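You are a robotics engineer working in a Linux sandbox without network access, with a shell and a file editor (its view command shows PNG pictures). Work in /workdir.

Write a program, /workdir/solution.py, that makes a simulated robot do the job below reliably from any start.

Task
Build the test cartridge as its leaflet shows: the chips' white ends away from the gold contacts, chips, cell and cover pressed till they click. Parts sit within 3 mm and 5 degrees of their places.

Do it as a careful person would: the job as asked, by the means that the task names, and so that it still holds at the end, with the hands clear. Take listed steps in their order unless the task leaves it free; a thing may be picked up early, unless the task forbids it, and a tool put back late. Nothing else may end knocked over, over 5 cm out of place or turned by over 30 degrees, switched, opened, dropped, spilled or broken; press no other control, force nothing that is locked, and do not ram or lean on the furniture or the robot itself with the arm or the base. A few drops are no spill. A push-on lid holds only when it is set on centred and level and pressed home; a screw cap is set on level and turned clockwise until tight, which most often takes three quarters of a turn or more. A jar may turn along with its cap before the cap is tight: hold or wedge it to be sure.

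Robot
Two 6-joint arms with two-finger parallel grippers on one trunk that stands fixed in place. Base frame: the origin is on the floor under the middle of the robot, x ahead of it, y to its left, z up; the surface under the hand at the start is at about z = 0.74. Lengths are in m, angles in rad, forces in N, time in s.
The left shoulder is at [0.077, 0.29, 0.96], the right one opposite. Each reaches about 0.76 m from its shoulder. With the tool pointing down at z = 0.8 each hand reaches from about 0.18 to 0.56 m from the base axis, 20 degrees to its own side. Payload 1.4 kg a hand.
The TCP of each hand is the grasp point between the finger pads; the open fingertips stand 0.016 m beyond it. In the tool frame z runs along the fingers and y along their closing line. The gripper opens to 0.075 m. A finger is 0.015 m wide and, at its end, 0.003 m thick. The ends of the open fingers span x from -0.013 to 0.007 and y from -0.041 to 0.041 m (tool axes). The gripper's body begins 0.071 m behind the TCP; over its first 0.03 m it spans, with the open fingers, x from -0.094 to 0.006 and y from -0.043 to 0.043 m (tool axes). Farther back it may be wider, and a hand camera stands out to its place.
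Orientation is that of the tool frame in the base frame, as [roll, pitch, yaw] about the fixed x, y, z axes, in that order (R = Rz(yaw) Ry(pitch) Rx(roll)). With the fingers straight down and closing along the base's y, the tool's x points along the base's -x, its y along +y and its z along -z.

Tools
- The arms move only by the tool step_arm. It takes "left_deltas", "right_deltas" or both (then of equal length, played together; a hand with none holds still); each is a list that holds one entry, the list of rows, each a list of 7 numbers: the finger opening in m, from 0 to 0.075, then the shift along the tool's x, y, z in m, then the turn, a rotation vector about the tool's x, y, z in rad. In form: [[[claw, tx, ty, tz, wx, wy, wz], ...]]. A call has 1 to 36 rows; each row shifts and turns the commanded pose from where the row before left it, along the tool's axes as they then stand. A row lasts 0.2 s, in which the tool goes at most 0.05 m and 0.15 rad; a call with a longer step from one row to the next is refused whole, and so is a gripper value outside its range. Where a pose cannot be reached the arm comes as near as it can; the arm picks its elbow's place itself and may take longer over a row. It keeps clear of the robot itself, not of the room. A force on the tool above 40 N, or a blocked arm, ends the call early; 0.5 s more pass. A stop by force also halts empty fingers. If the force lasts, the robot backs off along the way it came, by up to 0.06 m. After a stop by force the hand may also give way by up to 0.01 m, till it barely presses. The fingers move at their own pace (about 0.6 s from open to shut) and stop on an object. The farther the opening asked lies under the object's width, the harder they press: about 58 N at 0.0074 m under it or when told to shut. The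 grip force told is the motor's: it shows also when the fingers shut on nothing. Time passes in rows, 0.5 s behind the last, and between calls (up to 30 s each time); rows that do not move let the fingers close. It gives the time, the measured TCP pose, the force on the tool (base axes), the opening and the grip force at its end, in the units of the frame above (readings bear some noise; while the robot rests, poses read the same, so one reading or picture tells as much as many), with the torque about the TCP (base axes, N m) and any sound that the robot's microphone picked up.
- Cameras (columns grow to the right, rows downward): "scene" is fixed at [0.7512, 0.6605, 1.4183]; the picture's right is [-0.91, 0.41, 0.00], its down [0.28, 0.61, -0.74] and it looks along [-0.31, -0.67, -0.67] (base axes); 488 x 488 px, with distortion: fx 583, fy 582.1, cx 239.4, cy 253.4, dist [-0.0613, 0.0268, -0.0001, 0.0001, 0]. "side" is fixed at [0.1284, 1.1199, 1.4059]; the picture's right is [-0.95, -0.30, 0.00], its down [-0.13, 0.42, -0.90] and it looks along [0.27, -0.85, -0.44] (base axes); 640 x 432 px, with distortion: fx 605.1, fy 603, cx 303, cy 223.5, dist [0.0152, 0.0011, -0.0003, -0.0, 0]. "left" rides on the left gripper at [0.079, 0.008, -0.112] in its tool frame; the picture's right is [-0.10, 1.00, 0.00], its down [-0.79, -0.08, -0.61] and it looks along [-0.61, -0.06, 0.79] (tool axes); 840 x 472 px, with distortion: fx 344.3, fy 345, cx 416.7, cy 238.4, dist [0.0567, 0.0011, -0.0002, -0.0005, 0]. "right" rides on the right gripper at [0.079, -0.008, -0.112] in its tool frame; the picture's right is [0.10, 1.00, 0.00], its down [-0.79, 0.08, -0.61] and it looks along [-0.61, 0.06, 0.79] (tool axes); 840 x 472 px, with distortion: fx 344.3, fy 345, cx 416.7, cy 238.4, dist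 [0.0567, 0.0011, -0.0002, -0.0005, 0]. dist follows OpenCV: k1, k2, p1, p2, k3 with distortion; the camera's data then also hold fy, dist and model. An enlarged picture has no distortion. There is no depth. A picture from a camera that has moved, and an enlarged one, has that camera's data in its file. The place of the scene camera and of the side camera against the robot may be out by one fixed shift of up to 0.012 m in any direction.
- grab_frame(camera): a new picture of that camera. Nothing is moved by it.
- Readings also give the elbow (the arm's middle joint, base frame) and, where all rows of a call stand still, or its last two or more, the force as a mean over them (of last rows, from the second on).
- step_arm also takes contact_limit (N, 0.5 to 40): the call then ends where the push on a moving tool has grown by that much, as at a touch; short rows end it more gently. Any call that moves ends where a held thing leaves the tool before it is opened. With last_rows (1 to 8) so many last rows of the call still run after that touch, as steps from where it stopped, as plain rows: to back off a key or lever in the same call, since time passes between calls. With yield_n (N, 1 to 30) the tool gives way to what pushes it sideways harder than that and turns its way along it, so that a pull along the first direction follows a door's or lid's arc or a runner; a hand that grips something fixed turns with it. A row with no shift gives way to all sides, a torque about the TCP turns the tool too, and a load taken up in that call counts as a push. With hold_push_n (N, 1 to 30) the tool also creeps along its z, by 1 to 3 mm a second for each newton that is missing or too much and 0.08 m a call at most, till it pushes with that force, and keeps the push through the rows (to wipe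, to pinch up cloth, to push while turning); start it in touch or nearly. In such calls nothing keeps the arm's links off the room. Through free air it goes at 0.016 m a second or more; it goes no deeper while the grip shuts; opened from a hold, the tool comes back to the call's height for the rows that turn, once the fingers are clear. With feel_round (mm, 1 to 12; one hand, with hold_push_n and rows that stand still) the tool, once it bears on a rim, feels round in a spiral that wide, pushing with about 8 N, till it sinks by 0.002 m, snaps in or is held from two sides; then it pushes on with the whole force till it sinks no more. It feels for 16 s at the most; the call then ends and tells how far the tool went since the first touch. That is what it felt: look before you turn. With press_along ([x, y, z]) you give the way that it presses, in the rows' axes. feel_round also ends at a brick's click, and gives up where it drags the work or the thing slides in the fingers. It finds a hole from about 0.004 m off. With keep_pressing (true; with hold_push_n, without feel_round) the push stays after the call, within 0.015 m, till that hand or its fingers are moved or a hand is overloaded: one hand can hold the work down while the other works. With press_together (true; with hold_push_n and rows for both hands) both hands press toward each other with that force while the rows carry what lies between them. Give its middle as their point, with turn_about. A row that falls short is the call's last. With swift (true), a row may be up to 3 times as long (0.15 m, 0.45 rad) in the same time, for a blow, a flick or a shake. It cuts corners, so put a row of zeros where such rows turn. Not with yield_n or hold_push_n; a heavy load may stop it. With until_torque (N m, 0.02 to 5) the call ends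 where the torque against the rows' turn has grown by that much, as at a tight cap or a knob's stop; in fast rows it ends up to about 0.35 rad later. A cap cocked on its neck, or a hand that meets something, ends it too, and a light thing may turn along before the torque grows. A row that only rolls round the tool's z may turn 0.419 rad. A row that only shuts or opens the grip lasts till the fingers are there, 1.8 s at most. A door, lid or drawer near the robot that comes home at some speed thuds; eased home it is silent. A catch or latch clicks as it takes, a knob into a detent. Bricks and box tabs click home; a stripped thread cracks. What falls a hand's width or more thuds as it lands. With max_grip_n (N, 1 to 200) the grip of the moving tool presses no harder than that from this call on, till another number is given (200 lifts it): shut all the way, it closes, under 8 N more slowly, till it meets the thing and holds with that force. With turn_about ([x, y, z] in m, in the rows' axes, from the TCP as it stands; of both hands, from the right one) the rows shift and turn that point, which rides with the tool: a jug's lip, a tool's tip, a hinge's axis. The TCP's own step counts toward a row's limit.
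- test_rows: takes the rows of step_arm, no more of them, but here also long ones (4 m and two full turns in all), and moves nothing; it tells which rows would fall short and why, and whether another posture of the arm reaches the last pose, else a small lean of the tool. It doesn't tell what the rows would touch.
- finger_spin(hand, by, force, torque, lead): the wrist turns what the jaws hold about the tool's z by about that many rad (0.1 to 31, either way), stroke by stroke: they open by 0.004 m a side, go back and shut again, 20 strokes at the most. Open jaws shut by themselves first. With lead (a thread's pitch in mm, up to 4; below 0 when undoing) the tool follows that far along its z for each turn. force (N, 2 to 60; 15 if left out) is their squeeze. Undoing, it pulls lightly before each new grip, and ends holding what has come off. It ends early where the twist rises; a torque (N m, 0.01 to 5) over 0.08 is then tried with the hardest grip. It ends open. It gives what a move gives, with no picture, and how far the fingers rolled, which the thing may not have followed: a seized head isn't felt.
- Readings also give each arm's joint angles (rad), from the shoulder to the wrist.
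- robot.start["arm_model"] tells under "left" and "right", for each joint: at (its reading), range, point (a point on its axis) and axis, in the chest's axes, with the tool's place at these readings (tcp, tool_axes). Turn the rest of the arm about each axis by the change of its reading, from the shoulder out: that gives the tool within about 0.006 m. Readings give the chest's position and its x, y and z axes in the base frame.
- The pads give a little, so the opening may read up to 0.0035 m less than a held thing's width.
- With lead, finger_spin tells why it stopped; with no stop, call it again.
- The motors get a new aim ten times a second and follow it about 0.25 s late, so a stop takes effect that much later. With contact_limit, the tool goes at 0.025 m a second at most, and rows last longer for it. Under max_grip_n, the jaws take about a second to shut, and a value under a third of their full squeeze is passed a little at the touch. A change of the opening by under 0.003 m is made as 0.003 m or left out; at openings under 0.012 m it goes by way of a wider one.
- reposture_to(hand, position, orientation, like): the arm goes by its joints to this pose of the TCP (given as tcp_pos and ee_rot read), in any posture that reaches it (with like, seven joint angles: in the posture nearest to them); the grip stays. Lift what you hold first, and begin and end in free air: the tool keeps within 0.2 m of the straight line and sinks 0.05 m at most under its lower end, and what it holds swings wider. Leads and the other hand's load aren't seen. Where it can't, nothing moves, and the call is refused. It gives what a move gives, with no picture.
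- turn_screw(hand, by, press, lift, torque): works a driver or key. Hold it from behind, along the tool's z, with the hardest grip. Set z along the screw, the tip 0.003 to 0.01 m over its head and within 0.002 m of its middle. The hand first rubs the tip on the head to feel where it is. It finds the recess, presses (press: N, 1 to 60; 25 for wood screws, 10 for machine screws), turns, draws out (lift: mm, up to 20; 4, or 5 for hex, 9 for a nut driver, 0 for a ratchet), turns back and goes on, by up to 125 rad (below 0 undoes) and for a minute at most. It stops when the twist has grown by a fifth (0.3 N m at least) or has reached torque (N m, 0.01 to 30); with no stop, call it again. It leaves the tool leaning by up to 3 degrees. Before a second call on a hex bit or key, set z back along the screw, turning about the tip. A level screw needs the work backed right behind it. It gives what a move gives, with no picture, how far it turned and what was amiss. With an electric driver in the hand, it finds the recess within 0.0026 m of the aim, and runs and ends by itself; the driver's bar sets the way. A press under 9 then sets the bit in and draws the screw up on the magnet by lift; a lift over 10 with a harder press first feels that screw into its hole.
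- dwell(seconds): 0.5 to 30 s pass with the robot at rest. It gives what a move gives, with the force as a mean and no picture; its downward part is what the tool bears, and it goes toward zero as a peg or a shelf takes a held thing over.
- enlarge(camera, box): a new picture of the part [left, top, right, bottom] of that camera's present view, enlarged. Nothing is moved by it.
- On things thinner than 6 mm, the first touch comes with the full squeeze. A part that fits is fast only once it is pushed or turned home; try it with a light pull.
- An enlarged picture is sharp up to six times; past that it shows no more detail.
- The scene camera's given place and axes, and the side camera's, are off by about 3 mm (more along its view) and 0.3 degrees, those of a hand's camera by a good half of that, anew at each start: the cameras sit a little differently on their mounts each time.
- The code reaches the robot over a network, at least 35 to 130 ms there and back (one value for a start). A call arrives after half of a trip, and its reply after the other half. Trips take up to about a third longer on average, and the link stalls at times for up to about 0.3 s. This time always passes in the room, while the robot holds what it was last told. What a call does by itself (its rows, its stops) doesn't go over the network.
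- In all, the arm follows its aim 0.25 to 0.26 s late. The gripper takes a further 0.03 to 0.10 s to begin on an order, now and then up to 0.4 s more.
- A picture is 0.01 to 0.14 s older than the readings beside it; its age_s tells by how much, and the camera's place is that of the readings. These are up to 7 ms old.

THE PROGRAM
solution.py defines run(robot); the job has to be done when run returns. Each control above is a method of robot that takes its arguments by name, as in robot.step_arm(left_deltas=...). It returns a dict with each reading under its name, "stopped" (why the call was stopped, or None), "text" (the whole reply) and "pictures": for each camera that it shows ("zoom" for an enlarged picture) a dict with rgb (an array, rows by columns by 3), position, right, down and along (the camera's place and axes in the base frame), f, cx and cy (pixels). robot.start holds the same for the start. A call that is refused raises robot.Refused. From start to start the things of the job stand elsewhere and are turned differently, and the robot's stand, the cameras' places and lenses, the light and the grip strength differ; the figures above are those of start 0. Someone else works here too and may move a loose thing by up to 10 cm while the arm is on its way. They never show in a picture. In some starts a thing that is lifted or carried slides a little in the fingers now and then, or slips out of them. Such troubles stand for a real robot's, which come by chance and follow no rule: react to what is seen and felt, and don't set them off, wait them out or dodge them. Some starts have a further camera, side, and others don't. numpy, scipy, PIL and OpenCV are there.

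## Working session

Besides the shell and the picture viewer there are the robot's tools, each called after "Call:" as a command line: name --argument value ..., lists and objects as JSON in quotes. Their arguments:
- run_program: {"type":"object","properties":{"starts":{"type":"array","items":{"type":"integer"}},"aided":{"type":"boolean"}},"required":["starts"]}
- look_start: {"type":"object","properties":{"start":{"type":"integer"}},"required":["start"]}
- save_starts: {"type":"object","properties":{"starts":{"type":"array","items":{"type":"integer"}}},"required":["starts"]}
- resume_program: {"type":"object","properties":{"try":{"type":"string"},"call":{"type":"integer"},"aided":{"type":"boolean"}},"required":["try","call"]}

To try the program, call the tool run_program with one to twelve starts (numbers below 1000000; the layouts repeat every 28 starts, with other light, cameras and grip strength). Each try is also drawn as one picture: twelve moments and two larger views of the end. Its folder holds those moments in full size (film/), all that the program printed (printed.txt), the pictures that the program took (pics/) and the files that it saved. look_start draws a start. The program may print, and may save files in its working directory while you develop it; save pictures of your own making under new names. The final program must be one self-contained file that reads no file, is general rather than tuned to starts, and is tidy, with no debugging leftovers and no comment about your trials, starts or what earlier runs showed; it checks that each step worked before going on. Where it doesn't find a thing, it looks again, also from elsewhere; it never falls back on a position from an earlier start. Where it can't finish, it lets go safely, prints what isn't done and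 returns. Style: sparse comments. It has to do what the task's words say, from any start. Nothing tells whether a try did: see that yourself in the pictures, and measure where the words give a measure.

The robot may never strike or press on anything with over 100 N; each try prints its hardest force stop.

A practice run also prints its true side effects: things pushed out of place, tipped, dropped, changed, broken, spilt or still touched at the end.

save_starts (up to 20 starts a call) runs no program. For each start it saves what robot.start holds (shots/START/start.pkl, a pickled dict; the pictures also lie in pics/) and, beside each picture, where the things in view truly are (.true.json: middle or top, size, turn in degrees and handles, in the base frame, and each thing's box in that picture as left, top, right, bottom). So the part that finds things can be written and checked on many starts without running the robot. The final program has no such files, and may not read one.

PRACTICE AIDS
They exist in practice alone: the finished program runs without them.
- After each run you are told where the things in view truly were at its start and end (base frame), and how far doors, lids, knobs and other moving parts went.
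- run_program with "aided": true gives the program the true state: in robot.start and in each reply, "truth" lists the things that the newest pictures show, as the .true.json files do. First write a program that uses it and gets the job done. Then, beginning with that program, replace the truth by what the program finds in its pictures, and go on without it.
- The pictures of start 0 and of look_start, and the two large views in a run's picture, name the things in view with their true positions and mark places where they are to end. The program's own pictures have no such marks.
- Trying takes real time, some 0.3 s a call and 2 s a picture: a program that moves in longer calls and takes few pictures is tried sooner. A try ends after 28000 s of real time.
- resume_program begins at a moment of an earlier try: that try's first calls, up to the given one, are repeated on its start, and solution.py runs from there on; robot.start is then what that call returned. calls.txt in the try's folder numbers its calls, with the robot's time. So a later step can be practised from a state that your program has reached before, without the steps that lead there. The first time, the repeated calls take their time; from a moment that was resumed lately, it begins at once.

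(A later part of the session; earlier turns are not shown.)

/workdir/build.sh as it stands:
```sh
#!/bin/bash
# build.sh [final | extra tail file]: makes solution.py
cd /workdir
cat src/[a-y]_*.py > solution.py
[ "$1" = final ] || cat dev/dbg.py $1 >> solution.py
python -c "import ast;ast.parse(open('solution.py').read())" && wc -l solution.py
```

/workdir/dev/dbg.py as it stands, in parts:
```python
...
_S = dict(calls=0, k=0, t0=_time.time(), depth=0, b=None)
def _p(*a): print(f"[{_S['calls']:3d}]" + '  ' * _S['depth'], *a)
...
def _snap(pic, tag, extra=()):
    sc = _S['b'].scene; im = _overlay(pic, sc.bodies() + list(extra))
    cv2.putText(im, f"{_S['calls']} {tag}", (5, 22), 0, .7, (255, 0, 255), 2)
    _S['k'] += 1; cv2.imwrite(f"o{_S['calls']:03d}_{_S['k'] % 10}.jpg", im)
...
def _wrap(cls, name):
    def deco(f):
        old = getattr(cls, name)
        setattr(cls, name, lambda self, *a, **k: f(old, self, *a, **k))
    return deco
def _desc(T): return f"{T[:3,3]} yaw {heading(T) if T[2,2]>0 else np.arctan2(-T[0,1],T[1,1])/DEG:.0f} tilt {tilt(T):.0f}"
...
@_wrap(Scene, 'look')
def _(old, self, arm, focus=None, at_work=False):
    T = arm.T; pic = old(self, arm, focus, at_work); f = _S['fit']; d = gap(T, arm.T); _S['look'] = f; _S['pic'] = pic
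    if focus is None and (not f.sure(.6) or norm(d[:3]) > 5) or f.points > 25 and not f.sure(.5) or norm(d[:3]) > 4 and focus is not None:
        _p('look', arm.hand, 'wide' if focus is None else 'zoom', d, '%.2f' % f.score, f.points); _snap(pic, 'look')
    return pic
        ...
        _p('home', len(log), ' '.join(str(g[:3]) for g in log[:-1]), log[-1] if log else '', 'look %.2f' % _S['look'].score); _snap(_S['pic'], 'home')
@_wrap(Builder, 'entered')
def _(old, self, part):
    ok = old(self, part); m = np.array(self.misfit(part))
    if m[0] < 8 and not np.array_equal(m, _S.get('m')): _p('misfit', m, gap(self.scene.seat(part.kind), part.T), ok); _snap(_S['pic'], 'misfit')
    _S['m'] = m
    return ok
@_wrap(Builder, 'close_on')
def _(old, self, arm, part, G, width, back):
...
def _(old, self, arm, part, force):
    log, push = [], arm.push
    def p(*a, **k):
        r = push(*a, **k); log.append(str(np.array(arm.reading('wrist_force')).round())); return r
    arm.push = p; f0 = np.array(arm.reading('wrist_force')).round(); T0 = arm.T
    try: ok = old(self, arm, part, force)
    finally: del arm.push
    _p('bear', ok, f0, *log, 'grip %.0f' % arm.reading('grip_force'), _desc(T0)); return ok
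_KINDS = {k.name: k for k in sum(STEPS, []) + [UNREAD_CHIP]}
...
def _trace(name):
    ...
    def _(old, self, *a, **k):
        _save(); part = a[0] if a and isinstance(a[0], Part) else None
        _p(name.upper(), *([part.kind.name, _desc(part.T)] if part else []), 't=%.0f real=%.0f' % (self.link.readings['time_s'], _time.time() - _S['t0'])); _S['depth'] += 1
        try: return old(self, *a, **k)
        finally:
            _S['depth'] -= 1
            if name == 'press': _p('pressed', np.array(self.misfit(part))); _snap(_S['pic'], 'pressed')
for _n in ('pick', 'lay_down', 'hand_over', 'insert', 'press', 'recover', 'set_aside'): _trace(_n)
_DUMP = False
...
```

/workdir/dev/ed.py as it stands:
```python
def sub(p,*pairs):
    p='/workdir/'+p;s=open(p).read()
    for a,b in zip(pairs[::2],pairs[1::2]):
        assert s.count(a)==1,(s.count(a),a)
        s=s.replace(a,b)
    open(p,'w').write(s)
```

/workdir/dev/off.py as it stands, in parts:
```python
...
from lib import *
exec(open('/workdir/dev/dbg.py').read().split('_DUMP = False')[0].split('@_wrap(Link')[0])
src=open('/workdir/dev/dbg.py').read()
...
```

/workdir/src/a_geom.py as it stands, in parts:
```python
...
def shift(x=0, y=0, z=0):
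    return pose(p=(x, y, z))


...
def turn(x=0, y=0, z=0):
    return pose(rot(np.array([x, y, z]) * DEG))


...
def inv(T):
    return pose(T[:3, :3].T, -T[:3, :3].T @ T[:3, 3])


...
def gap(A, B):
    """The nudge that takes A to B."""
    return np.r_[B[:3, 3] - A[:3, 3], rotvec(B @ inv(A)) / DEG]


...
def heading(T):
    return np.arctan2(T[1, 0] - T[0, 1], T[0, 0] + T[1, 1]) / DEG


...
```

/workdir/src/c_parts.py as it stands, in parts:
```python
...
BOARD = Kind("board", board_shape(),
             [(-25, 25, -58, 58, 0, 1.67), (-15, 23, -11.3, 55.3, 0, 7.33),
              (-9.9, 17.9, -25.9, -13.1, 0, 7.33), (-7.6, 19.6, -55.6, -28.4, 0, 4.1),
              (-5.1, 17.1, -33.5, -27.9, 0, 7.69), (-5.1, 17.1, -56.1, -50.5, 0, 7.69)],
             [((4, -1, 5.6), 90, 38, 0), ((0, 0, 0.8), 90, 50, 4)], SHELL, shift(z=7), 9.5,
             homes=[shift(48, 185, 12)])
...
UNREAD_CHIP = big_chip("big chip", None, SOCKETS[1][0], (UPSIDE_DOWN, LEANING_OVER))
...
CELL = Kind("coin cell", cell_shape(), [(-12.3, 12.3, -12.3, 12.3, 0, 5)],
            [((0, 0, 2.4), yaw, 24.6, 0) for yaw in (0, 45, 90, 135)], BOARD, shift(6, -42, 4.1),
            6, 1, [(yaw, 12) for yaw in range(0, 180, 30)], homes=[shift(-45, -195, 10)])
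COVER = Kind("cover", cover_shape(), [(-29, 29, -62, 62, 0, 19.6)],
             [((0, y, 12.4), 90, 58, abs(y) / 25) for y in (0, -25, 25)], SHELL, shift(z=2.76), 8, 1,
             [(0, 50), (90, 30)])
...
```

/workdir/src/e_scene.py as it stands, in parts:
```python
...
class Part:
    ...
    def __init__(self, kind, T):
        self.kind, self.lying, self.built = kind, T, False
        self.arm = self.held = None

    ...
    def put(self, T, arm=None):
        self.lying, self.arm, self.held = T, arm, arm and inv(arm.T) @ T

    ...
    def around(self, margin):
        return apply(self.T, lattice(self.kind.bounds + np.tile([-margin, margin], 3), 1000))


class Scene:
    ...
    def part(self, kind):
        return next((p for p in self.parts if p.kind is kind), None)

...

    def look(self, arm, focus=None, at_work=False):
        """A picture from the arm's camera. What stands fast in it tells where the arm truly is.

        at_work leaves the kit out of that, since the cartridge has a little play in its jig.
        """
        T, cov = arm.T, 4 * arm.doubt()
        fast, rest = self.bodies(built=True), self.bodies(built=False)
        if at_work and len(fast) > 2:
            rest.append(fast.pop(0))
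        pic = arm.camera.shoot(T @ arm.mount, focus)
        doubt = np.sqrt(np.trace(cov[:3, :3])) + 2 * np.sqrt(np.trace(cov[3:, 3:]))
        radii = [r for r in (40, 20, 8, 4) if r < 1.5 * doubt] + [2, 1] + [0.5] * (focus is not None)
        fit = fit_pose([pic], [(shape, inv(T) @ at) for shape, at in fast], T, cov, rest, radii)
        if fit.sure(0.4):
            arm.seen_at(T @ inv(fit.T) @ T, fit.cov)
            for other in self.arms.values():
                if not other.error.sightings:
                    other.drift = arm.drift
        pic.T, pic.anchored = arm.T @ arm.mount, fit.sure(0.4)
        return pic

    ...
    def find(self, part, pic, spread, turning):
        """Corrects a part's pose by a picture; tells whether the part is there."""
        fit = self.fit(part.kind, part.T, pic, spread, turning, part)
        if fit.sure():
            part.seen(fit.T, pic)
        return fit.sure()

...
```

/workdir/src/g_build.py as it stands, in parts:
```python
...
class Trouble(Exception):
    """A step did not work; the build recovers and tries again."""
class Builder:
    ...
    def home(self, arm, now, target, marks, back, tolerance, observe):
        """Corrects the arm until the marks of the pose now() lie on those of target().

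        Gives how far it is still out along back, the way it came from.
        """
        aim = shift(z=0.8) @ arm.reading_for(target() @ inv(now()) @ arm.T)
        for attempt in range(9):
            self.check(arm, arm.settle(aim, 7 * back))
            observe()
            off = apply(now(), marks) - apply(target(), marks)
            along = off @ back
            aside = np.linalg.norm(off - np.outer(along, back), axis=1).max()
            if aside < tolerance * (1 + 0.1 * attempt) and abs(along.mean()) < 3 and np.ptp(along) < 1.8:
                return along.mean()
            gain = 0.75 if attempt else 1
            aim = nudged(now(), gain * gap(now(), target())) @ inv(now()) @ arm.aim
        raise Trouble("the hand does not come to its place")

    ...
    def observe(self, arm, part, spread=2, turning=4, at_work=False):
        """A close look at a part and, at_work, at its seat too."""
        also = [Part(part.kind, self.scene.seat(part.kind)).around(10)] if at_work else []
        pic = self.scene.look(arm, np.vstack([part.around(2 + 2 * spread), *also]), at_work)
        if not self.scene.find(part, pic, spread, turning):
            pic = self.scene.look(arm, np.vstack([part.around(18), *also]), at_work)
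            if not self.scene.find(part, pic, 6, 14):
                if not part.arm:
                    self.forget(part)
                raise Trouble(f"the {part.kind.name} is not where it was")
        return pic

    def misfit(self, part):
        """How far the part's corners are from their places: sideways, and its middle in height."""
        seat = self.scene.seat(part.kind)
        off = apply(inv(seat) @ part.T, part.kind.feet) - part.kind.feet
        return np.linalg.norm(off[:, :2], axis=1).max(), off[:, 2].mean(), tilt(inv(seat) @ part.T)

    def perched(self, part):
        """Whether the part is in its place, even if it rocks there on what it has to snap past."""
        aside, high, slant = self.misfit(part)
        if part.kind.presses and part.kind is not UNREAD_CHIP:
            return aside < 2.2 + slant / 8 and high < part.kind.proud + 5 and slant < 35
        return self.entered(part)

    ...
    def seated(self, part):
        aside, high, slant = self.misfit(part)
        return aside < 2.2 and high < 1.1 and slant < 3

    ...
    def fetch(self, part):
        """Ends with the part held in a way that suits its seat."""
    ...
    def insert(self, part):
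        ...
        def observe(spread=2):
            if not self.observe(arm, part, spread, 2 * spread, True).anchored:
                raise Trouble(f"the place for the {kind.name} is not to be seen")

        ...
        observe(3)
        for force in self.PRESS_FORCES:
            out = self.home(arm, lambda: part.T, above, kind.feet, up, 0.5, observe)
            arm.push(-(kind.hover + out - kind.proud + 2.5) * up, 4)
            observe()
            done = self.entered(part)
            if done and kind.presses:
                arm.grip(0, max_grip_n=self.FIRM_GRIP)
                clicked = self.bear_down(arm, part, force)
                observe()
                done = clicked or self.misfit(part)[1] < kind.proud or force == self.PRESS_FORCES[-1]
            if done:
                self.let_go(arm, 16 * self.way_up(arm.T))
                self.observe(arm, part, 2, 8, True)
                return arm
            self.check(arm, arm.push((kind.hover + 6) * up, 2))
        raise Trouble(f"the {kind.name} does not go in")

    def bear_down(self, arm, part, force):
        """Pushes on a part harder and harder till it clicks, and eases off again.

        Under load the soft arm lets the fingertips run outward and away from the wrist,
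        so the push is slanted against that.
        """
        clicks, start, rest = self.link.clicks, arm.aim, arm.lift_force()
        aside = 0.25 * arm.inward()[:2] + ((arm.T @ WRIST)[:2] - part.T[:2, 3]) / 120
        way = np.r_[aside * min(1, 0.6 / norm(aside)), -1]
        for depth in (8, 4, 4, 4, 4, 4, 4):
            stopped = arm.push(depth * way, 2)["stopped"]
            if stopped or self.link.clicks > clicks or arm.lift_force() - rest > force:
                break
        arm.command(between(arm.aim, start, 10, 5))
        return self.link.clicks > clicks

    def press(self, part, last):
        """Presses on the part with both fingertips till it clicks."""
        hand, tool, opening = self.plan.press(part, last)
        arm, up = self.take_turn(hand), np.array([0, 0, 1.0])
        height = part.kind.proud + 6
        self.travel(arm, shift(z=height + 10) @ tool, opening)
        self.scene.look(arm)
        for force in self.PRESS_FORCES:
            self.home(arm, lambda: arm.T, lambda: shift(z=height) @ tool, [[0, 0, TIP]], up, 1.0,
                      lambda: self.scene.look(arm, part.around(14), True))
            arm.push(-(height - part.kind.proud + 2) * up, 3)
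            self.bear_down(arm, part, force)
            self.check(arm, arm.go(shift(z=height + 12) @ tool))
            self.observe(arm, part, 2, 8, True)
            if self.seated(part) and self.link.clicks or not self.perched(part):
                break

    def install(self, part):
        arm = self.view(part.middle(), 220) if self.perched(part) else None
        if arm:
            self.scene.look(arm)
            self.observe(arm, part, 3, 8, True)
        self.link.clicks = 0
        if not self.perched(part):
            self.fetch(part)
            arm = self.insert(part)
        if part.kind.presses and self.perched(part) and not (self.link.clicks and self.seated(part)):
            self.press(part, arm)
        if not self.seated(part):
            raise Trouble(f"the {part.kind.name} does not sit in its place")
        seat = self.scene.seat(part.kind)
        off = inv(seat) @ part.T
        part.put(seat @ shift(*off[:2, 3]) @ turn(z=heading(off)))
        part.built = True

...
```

```bash
cd /workdir && head -120 runs/021_start0/printed.txt | cut -c1-240
```

```text
[347] PICK logic chip [ 491.1 -103.6  758.6] yaw -1 tilt 1 t=554 real=717
[354]   close right w 26.4 [ 490.7 -107.1  780.9] yaw 90 tilt 155
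[358]   home 2 [-3.3  4.   2.2] [-1.1  0.4  0.4  0.1 -0.3 -0.2] look 0.82
[360]   look right zoom [ 0.1  0.6  0.6 -0.1  0.   0.1] 0.40 134
[361]   gripped 25.5 [-0.6  0.9  0.5 -0.1 -0.3  0.1]
[363] INSERT logic chip [ 490.9 -104.2  771.5] yaw 0 tilt 1 t=575 real=753
[378]   home 6 [-4.4  3.9  3.9] [-1.   0.2 -0.8] [-0.3  0.6 -0.2] [-1.2  0.2 -0.6] [1.2 0.8 1.9] [ 0.4  0.  -0.2  0.3 -0.2  0.1] look 0.73
[380]   misfit [0.5 4.7 0.4] [ 0.5 -0.1  4.7  0.1 -0.3  0.3] True
[383]   *** heard: snap
[384]   bear True [4. 3. 5.] [-7. -4. 10.] [ 2.  0. 12.] grip 46 [525.3  -1.4 788.1] yaw 90 tilt 155
[388] PICK coin cell [ 491.9 -174.6  760.7] yaw -0 tilt 1 t=599 real=831
[391]   close right w 24.6 [ 490.6 -177.2  778.8] yaw 90 tilt 155
[395]   home 2 [-2.7  3.7  2.1] [-0.5  0.  -0.1  0.1 -0.2  0.1] look 0.87
[400]   gripped 23.4 [ 0.1 -1.2 -1.2 -0.2 -0.2 -0. ]
[402] INSERT coin cell [ 490.1 -173.7  774.7] yaw 0 tilt 2 t=612 real=852
[415]   home 5 [-4.8  5.6  3.4] [ 0.7 -1.5 -1.6] [-0.3  1.   1.4] [-0.6 -0.3 -0.2] [-0.6 -0.   0.3  0.1  0.2 -0.1] look 0.55
[417]   misfit [0.6 1.4 0.2] [ 0.4 -0.3  1.4 -0.2 -0.   0. ] True
[425]   bear False [5. 1. 5.] [ 4.  2. 11.] [ 4.  2. 14.] [ 3.  0. 17.] [-3. -2. 22.] [-2. -2. 25.] [-5. -3. 28.] grip 45 [526.8 -23.6 779. ] yaw 90 tilt 155
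[435]   home 4 [-4.2  4.6  3.5] [-0.9  1.2  0.6] [-0.6  0.  -0.2] [-0.2 -0.4 -1.4  0.  -0.1  0.1] look 0.55
[437]   misfit [0.6 1.5 0.4] [ 0.3 -0.6  1.5 -0.4 -0.1  0.1] True
[446]   bear False [-0. -0.  3.] [ 5.  2. 12.] [ 4.  1. 14.] [-6. -4. 17.] [ 1. -1. 22.] [-2. -3. 24.] [-2. -2. 28.] [-1. -3. 29.] grip 45 [527.6 -24.6 779.7] yaw 90 tilt 156
[460]   home 6 [-5.   4.4  3.3] [-0.8  1.3 -0.3] [-0.9 -0.  -1.1] [ 0.8 -0.5  0.9] [0.  0.7 0.8] [ 0.1  0.7 -0.5  0.1  0.1 -0. ] look 0.55
[462]   misfit [0.7 1.5 0.3] [-0.1 -0.6  1.5 -0.2 -0.1 -0.1] True
[471]   bear False [7. 4. 5.] [ 3.  2. 11.] [ 2.  1. 15.] [-1. -2. 18.] [ 1. -2. 22.] [-2. -2. 25.] [-2. -2. 29.] [-2. -2. 29.] grip 45 [526.9 -24.4 779.2] yaw 90 tilt 155
[475] PRESS coin cell [527.3 -21.6 763.9] yaw -0 tilt 0 t=682 real=1047
[483]   home 3 [-6.1  4.5  3.6] [0.2 1.5 0. ] [ 0.6 -0.5  0.1 -0.2 -0.1 -0.1] look 0.68
[486]   *** heard: snap
[487]   bear True [-5. -2.  3.] [-4. -2. 11.] [ 0.  1. 14.] grip 0 [527.1 -22.3 784.9] yaw 60 tilt 160
[489] pressed [0.5 0.5 0.4]
[489] PICK cover [ 598.5 -151.5  754.3] yaw 45 tilt 0 t=696 real=1077
[491]   look right wide [-2.7  4.6 -1.8 -0.3 -0.2  0.4] 0.89 99
[492]   find cover True [ 2.5 -2.1 -3.3 -0.8 -0.3  0.1] 0.88 347
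[492]   close right w 58 [ 599.6 -152.1  775.6] yaw 135 tilt 159
[496]   home 2 [-2.9  5.6  2.5] [ 0.5  0.1 -0.1  0.  -0.2 -0. ] look 0.94
[499]   gripped 57.7 [ 0.5 -0.7  0.2 -0.1 -0.1  0. ]
[501] LAY_DOWN cover [ 599.3 -155.3  763. ] yaw 45 tilt 0 t=710 real=1104
[510] PICK cover [ 353.6 -153.4  741.1] yaw 31 tilt 1 t=720 real=1124
[514]   close left w 58 [ 353.7 -151.6  763.7] yaw -60 tilt 160
[518]   home 2 [ 0.5  1.8 -2.1] [-0.4  0.1 -0.6 -0.3  0.  -0.3] look 0.96
[521]   gripped 57.7 [ 0.2  1.1 -0.3 -0.3  0.1 -0. ]
[523] INSERT cover [ 354.3 -153.9  753.4] yaw 30 tilt 0 t=740 real=1149
[534]   look left zoom [ 0.2 -0.5  1.5 -0.1 -0.1 -0. ] 0.42 48
[536]   look left zoom [ 0.4  1.2  0.1  0.1 -0.   0.1] 0.47 67
[538]   look left zoom [-0.9 -0.8  0.4  0.   0.1 -0.1] 0.48 43
[542]   home 8 [-0.7  0.4 -0.5] [ 0.9 -0.  -0.7] [-0.8  0.3 -0.5] [ 0.7 -0.1  1.7] [0.7 0.1 1.2] [-0.7 -0.6 -0.2] [0.6 0.5 0. ] [-0.5  0.2 -0.9  0.1 -0.  -0.1] look 0.61
[544]   misfit [1.  1.9 0.1] [-0.8 -0.3  1.9  0.1 -0.1 -0.1] True
[547]   *** heard: snap
[548]   bear True [ 5. -2.  6.] [ 5. -3. 12.] [ 3. -2. 17.] grip 45 [520.3  24.3 779.1] yaw -90 tilt 160
[552] PRESS cover [522.1  21.1 755.5] yaw 0 tilt 0 t=769 real=1222
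[556]   look left zoom [-0.2  6.9  2.3  0.6  0.4  0.3] 0.50 404
[558]   look left zoom [-3.8 -2.6  5.2 -0.2  0.2 -0.1] 0.61 428
[560]   home 3 [-0.2  6.1  1.1] [-3.8 -1.7  6. ] [-1.  -0.7  0.5  0.1 -0.3  0.2] look 0.60
[569]   bear False [ 5. -3. 10.] [ 2. -2. 16.] [-1. -1. 21.] [-2. -0. 24.] [-5.  2. 28.] [-4.  0. 29.] [-4.  0. 31.] [-4.  1. 35.] grip 0 [520.4  21.2 794.4] yaw 0 tilt 160
[571]   find cover True [-4.7  4.1  4.1  0.5  0.8  0.2] 0.94 601
[571] pressed [6.1 5.8 0.7]
Trouble: the cover does not sit in its place
[571] RECOVER t=790 real=1273
[573] PICK cover [517.4  25.2 759.5] yaw 0 tilt 1 t=797 real=1281
[576]   find cover True [ 3.8 -4.7 -5.4 -0.3 -0.5 -0.2] 0.93 363
[576]   close left w 58 [521.2  23.4 778.8] yaw -90 tilt 155
[578]   home 1  [ 1.   0.6 -0.9  0.2  0.2 -0.2] look 0.95
[583]   gripped 57.7 [-0.3  0.5 -0.3  0.1 -0.1 -0.2]
[585] INSERT cover [518.4  22.  765. ] yaw 0 tilt 0 t=810 real=1306
[588]   look left zoom [0. 0. 0. 0. 0. 0.] 0.23 79
Trouble: the place for the cover is not to be seen
[588] RECOVER t=812 real=1314
[589]   SET_ASIDE cover [518.4  22.4 792.6] yaw -0 tilt 1 t=814 real=1317
[591]     STOP stopped in row 13 (left hand): the force on the tool changed by as much as was asked; the 
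[594] search left [309.   20.8 903.3] yaw -0 tilt 175
[596] FOUND cover [352.   19.6 770.3] yaw -0 tilt 179
[596] identify cover [361.8  14.3 740. ] True (1.1s)
[596] PICK cover [352.   19.6 770.3] yaw -0 tilt 179 t=828 real=1348
[598]   look left wide [0. 0. 0. 0. 0. 0.] 0.30 263
[599]   find cover False [ 2.4  4.7  0.8 -0.6 -0.8 -0.6] 0.25 90
[600]   find cover False [ 5.3  6.3 13.3 -1.2 -1.2 -0.7] 0.30 94
Trouble: the cover is not where it was
[600] RECOVER t=834 real=1356
[603] search left [304.7  19.5 904.6] yaw 0 tilt 175
[605] FOUND cover [351.8  19.4 770.1] yaw -0 tilt 179
[605] identify cover [361.6  14.1 740. ] True (1.0s)
[605] PICK cover [351.8  19.4 770.1] yaw -0 tilt 179 t=845 real=1368
[607]   look left wide [0. 0. 0. 0. 0. 0.] 0.30 262
[608]   find cover False [ 2.8  4.9  1.  -0.8 -0.9 -0.7] 0.25 88
[609]   find cover False [ 5.5  6.4 13.5 -1.3 -1.3 -0.7] 0.30 89
Trouble: the cover is not where it was
[609] RECOVER t=851 real=1377
[612] search left [304.6  21.2 904.4] yaw -0 tilt 175
[614] FOUND cover [351.7  19.7 770.5] yaw -0 tilt 179
[614] identify cover [361.1  14.8 740. ] True (1.0s)
[614] PICK cover [351.7  19.7 770.5] yaw -0 tilt 179 t=862 real=1387
[616]   look left wide [0. 0. 0. 0. 0. 0.] 0.31 263
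[617]   find cover False [ 4.9  5.7 10.3 -1.1 -1.1 -0.5] 0.25 98
[618]   find cover False [ 2.7  4.7 -0.7 -0.8 -1.  -0.7] 0.30 91
Trouble: the cover is not where it was
[618] RECOVER t=868 real=1396
[621] search left [303.3  20.3 904.5] yaw 0 tilt 175
[623] FOUND cover [351.5  19.5 770.9] yaw -0 tilt 179
[623] identify cover [361.2  14.9 740. ] True (1.2s)
[623] PICK cover [351.5  19.5 770.9] yaw -0 tilt 179 t=879 real=1409
[625]   look left wide [0. 0. 0. 0. 0. 0.] 0.31 263
[626]   find cover False [ 2.9  4.7  0.1 -0.9 -1.  -0.7] 0.25 93
[627]   find cover False [ 5.6  6.1 12.9 -1.2 -1.5 -0.8] 0.28 89
Trouble: the cover is not where it was
[627] RECOVER t=886 real=1418
[630] search left [303.8  19.7 903.7] yaw 0 tilt 175
[632] FOUND cover [351.7  19.5 770.6] yaw -0 tilt 179
[632] identify cover [361.   14.8 740. ] True (1.2s)
[632] PICK cover [351.7  19.5 770.6] yaw -0 tilt 179 t=896 real=1429
[634]   look left wide [0. 0. 0. 0. 0. 0.] 0.31 263
[635]   find cover False [ 2.8  4.7  0.1 -0.9 -0.9 -0.8] 0.26 90
[636]   find cover False [ 5.5  6.2 12.4 -1.3 -1.3 -0.9] 0.29 89
Trouble: the cover is not where it was
Giving up: the cover is not where it was
[636] RECOVER t=903 real=1439
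Not fitted: cover
[638] real 1444
```

View /workdir/runs/021_start0/film.png

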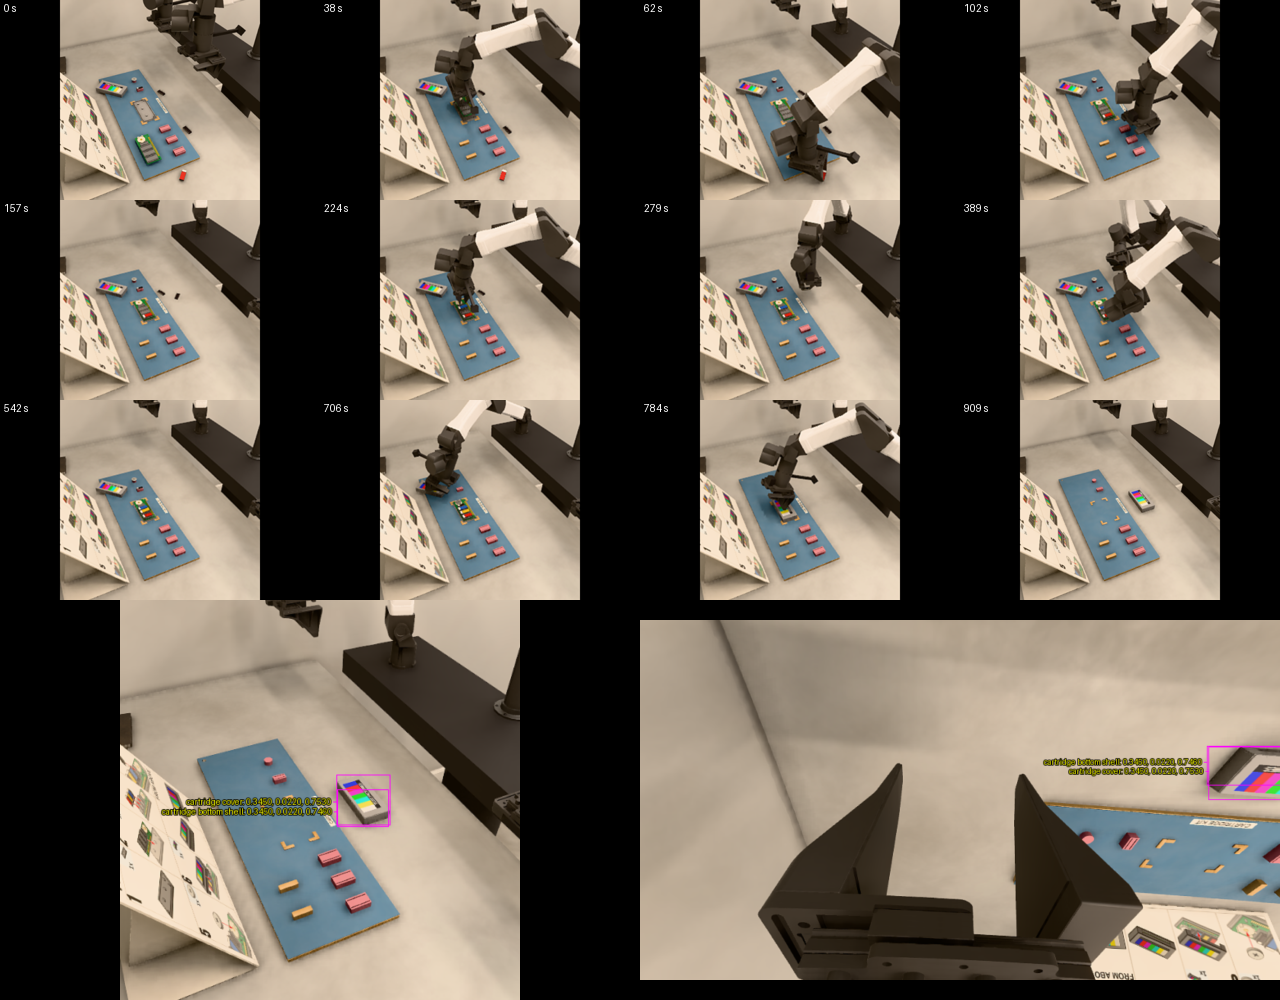

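```bash
cd /workdir && cat > /tmp/e3.py <<'EOF'
import sys; sys.path.insert(0,'/workdir/dev')
from ed import sub
sub('src/c_parts.py','''            [((0, 0, 2.4), yaw, 24.6, 0) for yaw in (0, 45, 90, 135)], BOARD, shift(6, -42, 4.1),
            6, 1, [''','''            [((0, 0, 3.4), yaw, 24.6, 0) for yaw in (0, 45, 90, 135)], BOARD, shift(6, -42, 4.1),
            6, 1.2, [''',"SHELL, shift(z=2.76), 8, 1,","SHELL, shift(z=2.76), 8, 1.5,")
sub('src/e_scene.py','''    def look(self, arm, focus=None, at_work=False):''','''    def look(self, arm, focus=None, on_board=False):''',
'''        at_work leaves the kit out of that, since the cartridge has a little play in its jig.''','''        on_board leaves the kit out of that, since the board has a little play against it.''',
"        if at_work and len(fast) > 2:\n","        if on_board:\n",
'''        self.kind, self.lying, self.built = kind, T, False
''','''        self.kind, self.lying = kind, T
        self.built = self.clicked = False
''')
sub('src/g_build.py','''        pic = self.scene.look(arm, np.vstack([part.around(2 + 2 * spread), *also]), at_work)
        if not self.scene.find(part, pic, spread, turning):
            pic = self.scene.look(arm, np.vstack([part.around(18), *also]), at_work)
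            if not self.scene.find(part, pic, 6, 14):
                if not part.arm:
''','''        on_board = at_work and part.kind.on is BOARD
        pic = self.scene.look(arm, np.vstack([part.around(2 + 2 * spread), *also]), on_board)
        if not self.scene.find(part, pic, spread, turning):
            pic = self.scene.look(arm, np.vstack([part.around(18), *also]), on_board)
            if not self.scene.find(part, pic, 6, 14):
                if not part.arm and not part.clicked:
''',
'''        for attempt in range(9):''','''        for attempt in range(12):''',
'''                clicked = self.bear_down(arm, part, force)
                observe()
                done = clicked or self.misfit(part)[1] < kind.proud or force == self.PRESS_FORCES[-1]
''','''                self.bear_down(arm, part, force)
                if not part.clicked and force < max(self.PRESS_FORCES):
                    observe()
                    aside, high, _ = self.misfit(part)
                    done = aside < 0.7 or high < kind.proud
''',
'''        return self.link.clicks > clicks
''','''        part.clicked |= self.link.clicks > clicks
''',
"lambda: self.scene.look(arm, part.around(14), True))","lambda: self.scene.look(arm, part.around(14), part.kind.on is BOARD))",
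'''            if self.seated(part) and self.link.clicks or not self.perched(part):
''','''            if part.clicked or not self.perched(part):
''',
'''        self.link.clicks = 0
        if not self.perched(part):
            self.fetch(part)
            arm = self.insert(part)
        if part.kind.presses and self.perched(part) and not (self.link.clicks and self.seated(part)):
            self.press(part, arm)
        if not self.seated(part):
            raise Trouble(f"the {part.kind.name} does not sit in its place")
        seat = self.scene.seat(part.kind)
        off = inv(seat) @ part.T
        part.put(seat @ shift(*off[:2, 3]) @ turn(z=heading(off)))
''','''        if not self.perched(part):
            self.fetch(part)
            arm = self.insert(part)
        if part.kind.presses and self.perched(part) and not (part.clicked and self.seated(part)):
            self.press(part, arm)
        if not (part.clicked or self.seated(part)):
            raise Trouble(f"the {part.kind.name} does not sit in its place")
        seat = self.scene.seat(part.kind)
        off = np.eye(4) if part.kind.presses else inv(seat) @ part.T
        part.put(seat @ shift(*off[:2, 3]) @ turn(z=heading(off)))
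''',
'''        aside, high, slant = self.misfit(part)
        if part.kind.presses and part.kind is not UNREAD_CHIP:
            return aside < 2.2 + slant / 8 and high < part.kind.proud + 5 and slant < 35
''','''        aside, high, slant = self.misfit(part)
        if part.kind.presses and part.kind is not UNREAD_CHIP:
            return part.clicked or aside < 2.2 + slant / 8 and high < part.kind.proud + 5 and slant < 35
''')
sub('dev/dbg.py',"def _(old, self, arm, focus=None, at_work=False):\n    T = arm.T; pic = old(self, arm, focus, at_work)","def _(old, self, arm, focus=None, on_board=False):\n    T = arm.T; pic = old(self, arm, focus, on_board)",
"    try: ok = old(self, arm, part, force)\n","    try: old(self, arm, part, force); ok = part.clicked\n",
"_desc(T0)); return ok","_desc(T0))",
'''@_wrap(Builder, 'entered')
def _(old, self, part):
    ok = old(self, part); m = np.array(self.misfit(part))
    if m[0] < 8 and not np.array_equal(m, _S.get('m')): _p('misfit', m, gap(self.scene.seat(part.kind), part.T), ok); _snap(_S['pic'], 'misfit')
    _S['m'] = m
    return ok
''','''@_wrap(Builder, 'misfit')
def _(old, self, part):
    m = old(self, part)
    if m[0] < 8 and m != _S.get('m'): _p('misfit', np.array(m), gap(self.scene.seat(part.kind), part.T)); _snap(_S['pic'], 'misfit')
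    _S['m'] = m
    return m
''',
"            if name == 'press': _p('pressed', np.array(self.misfit(part))); _snap(_S['pic'], 'pressed')\n","")
EOF
python /tmp/e3.py && ./build.sh && nproc && free -g | head -2 && df -h /workdir | tail -1
```

```text
1981 solution.py
2
               total        used        free      shared  buff/cache   available
Mem:               3           0           3           0           0           3
/dev/vda        252G  3.3G   78G   5% /
```

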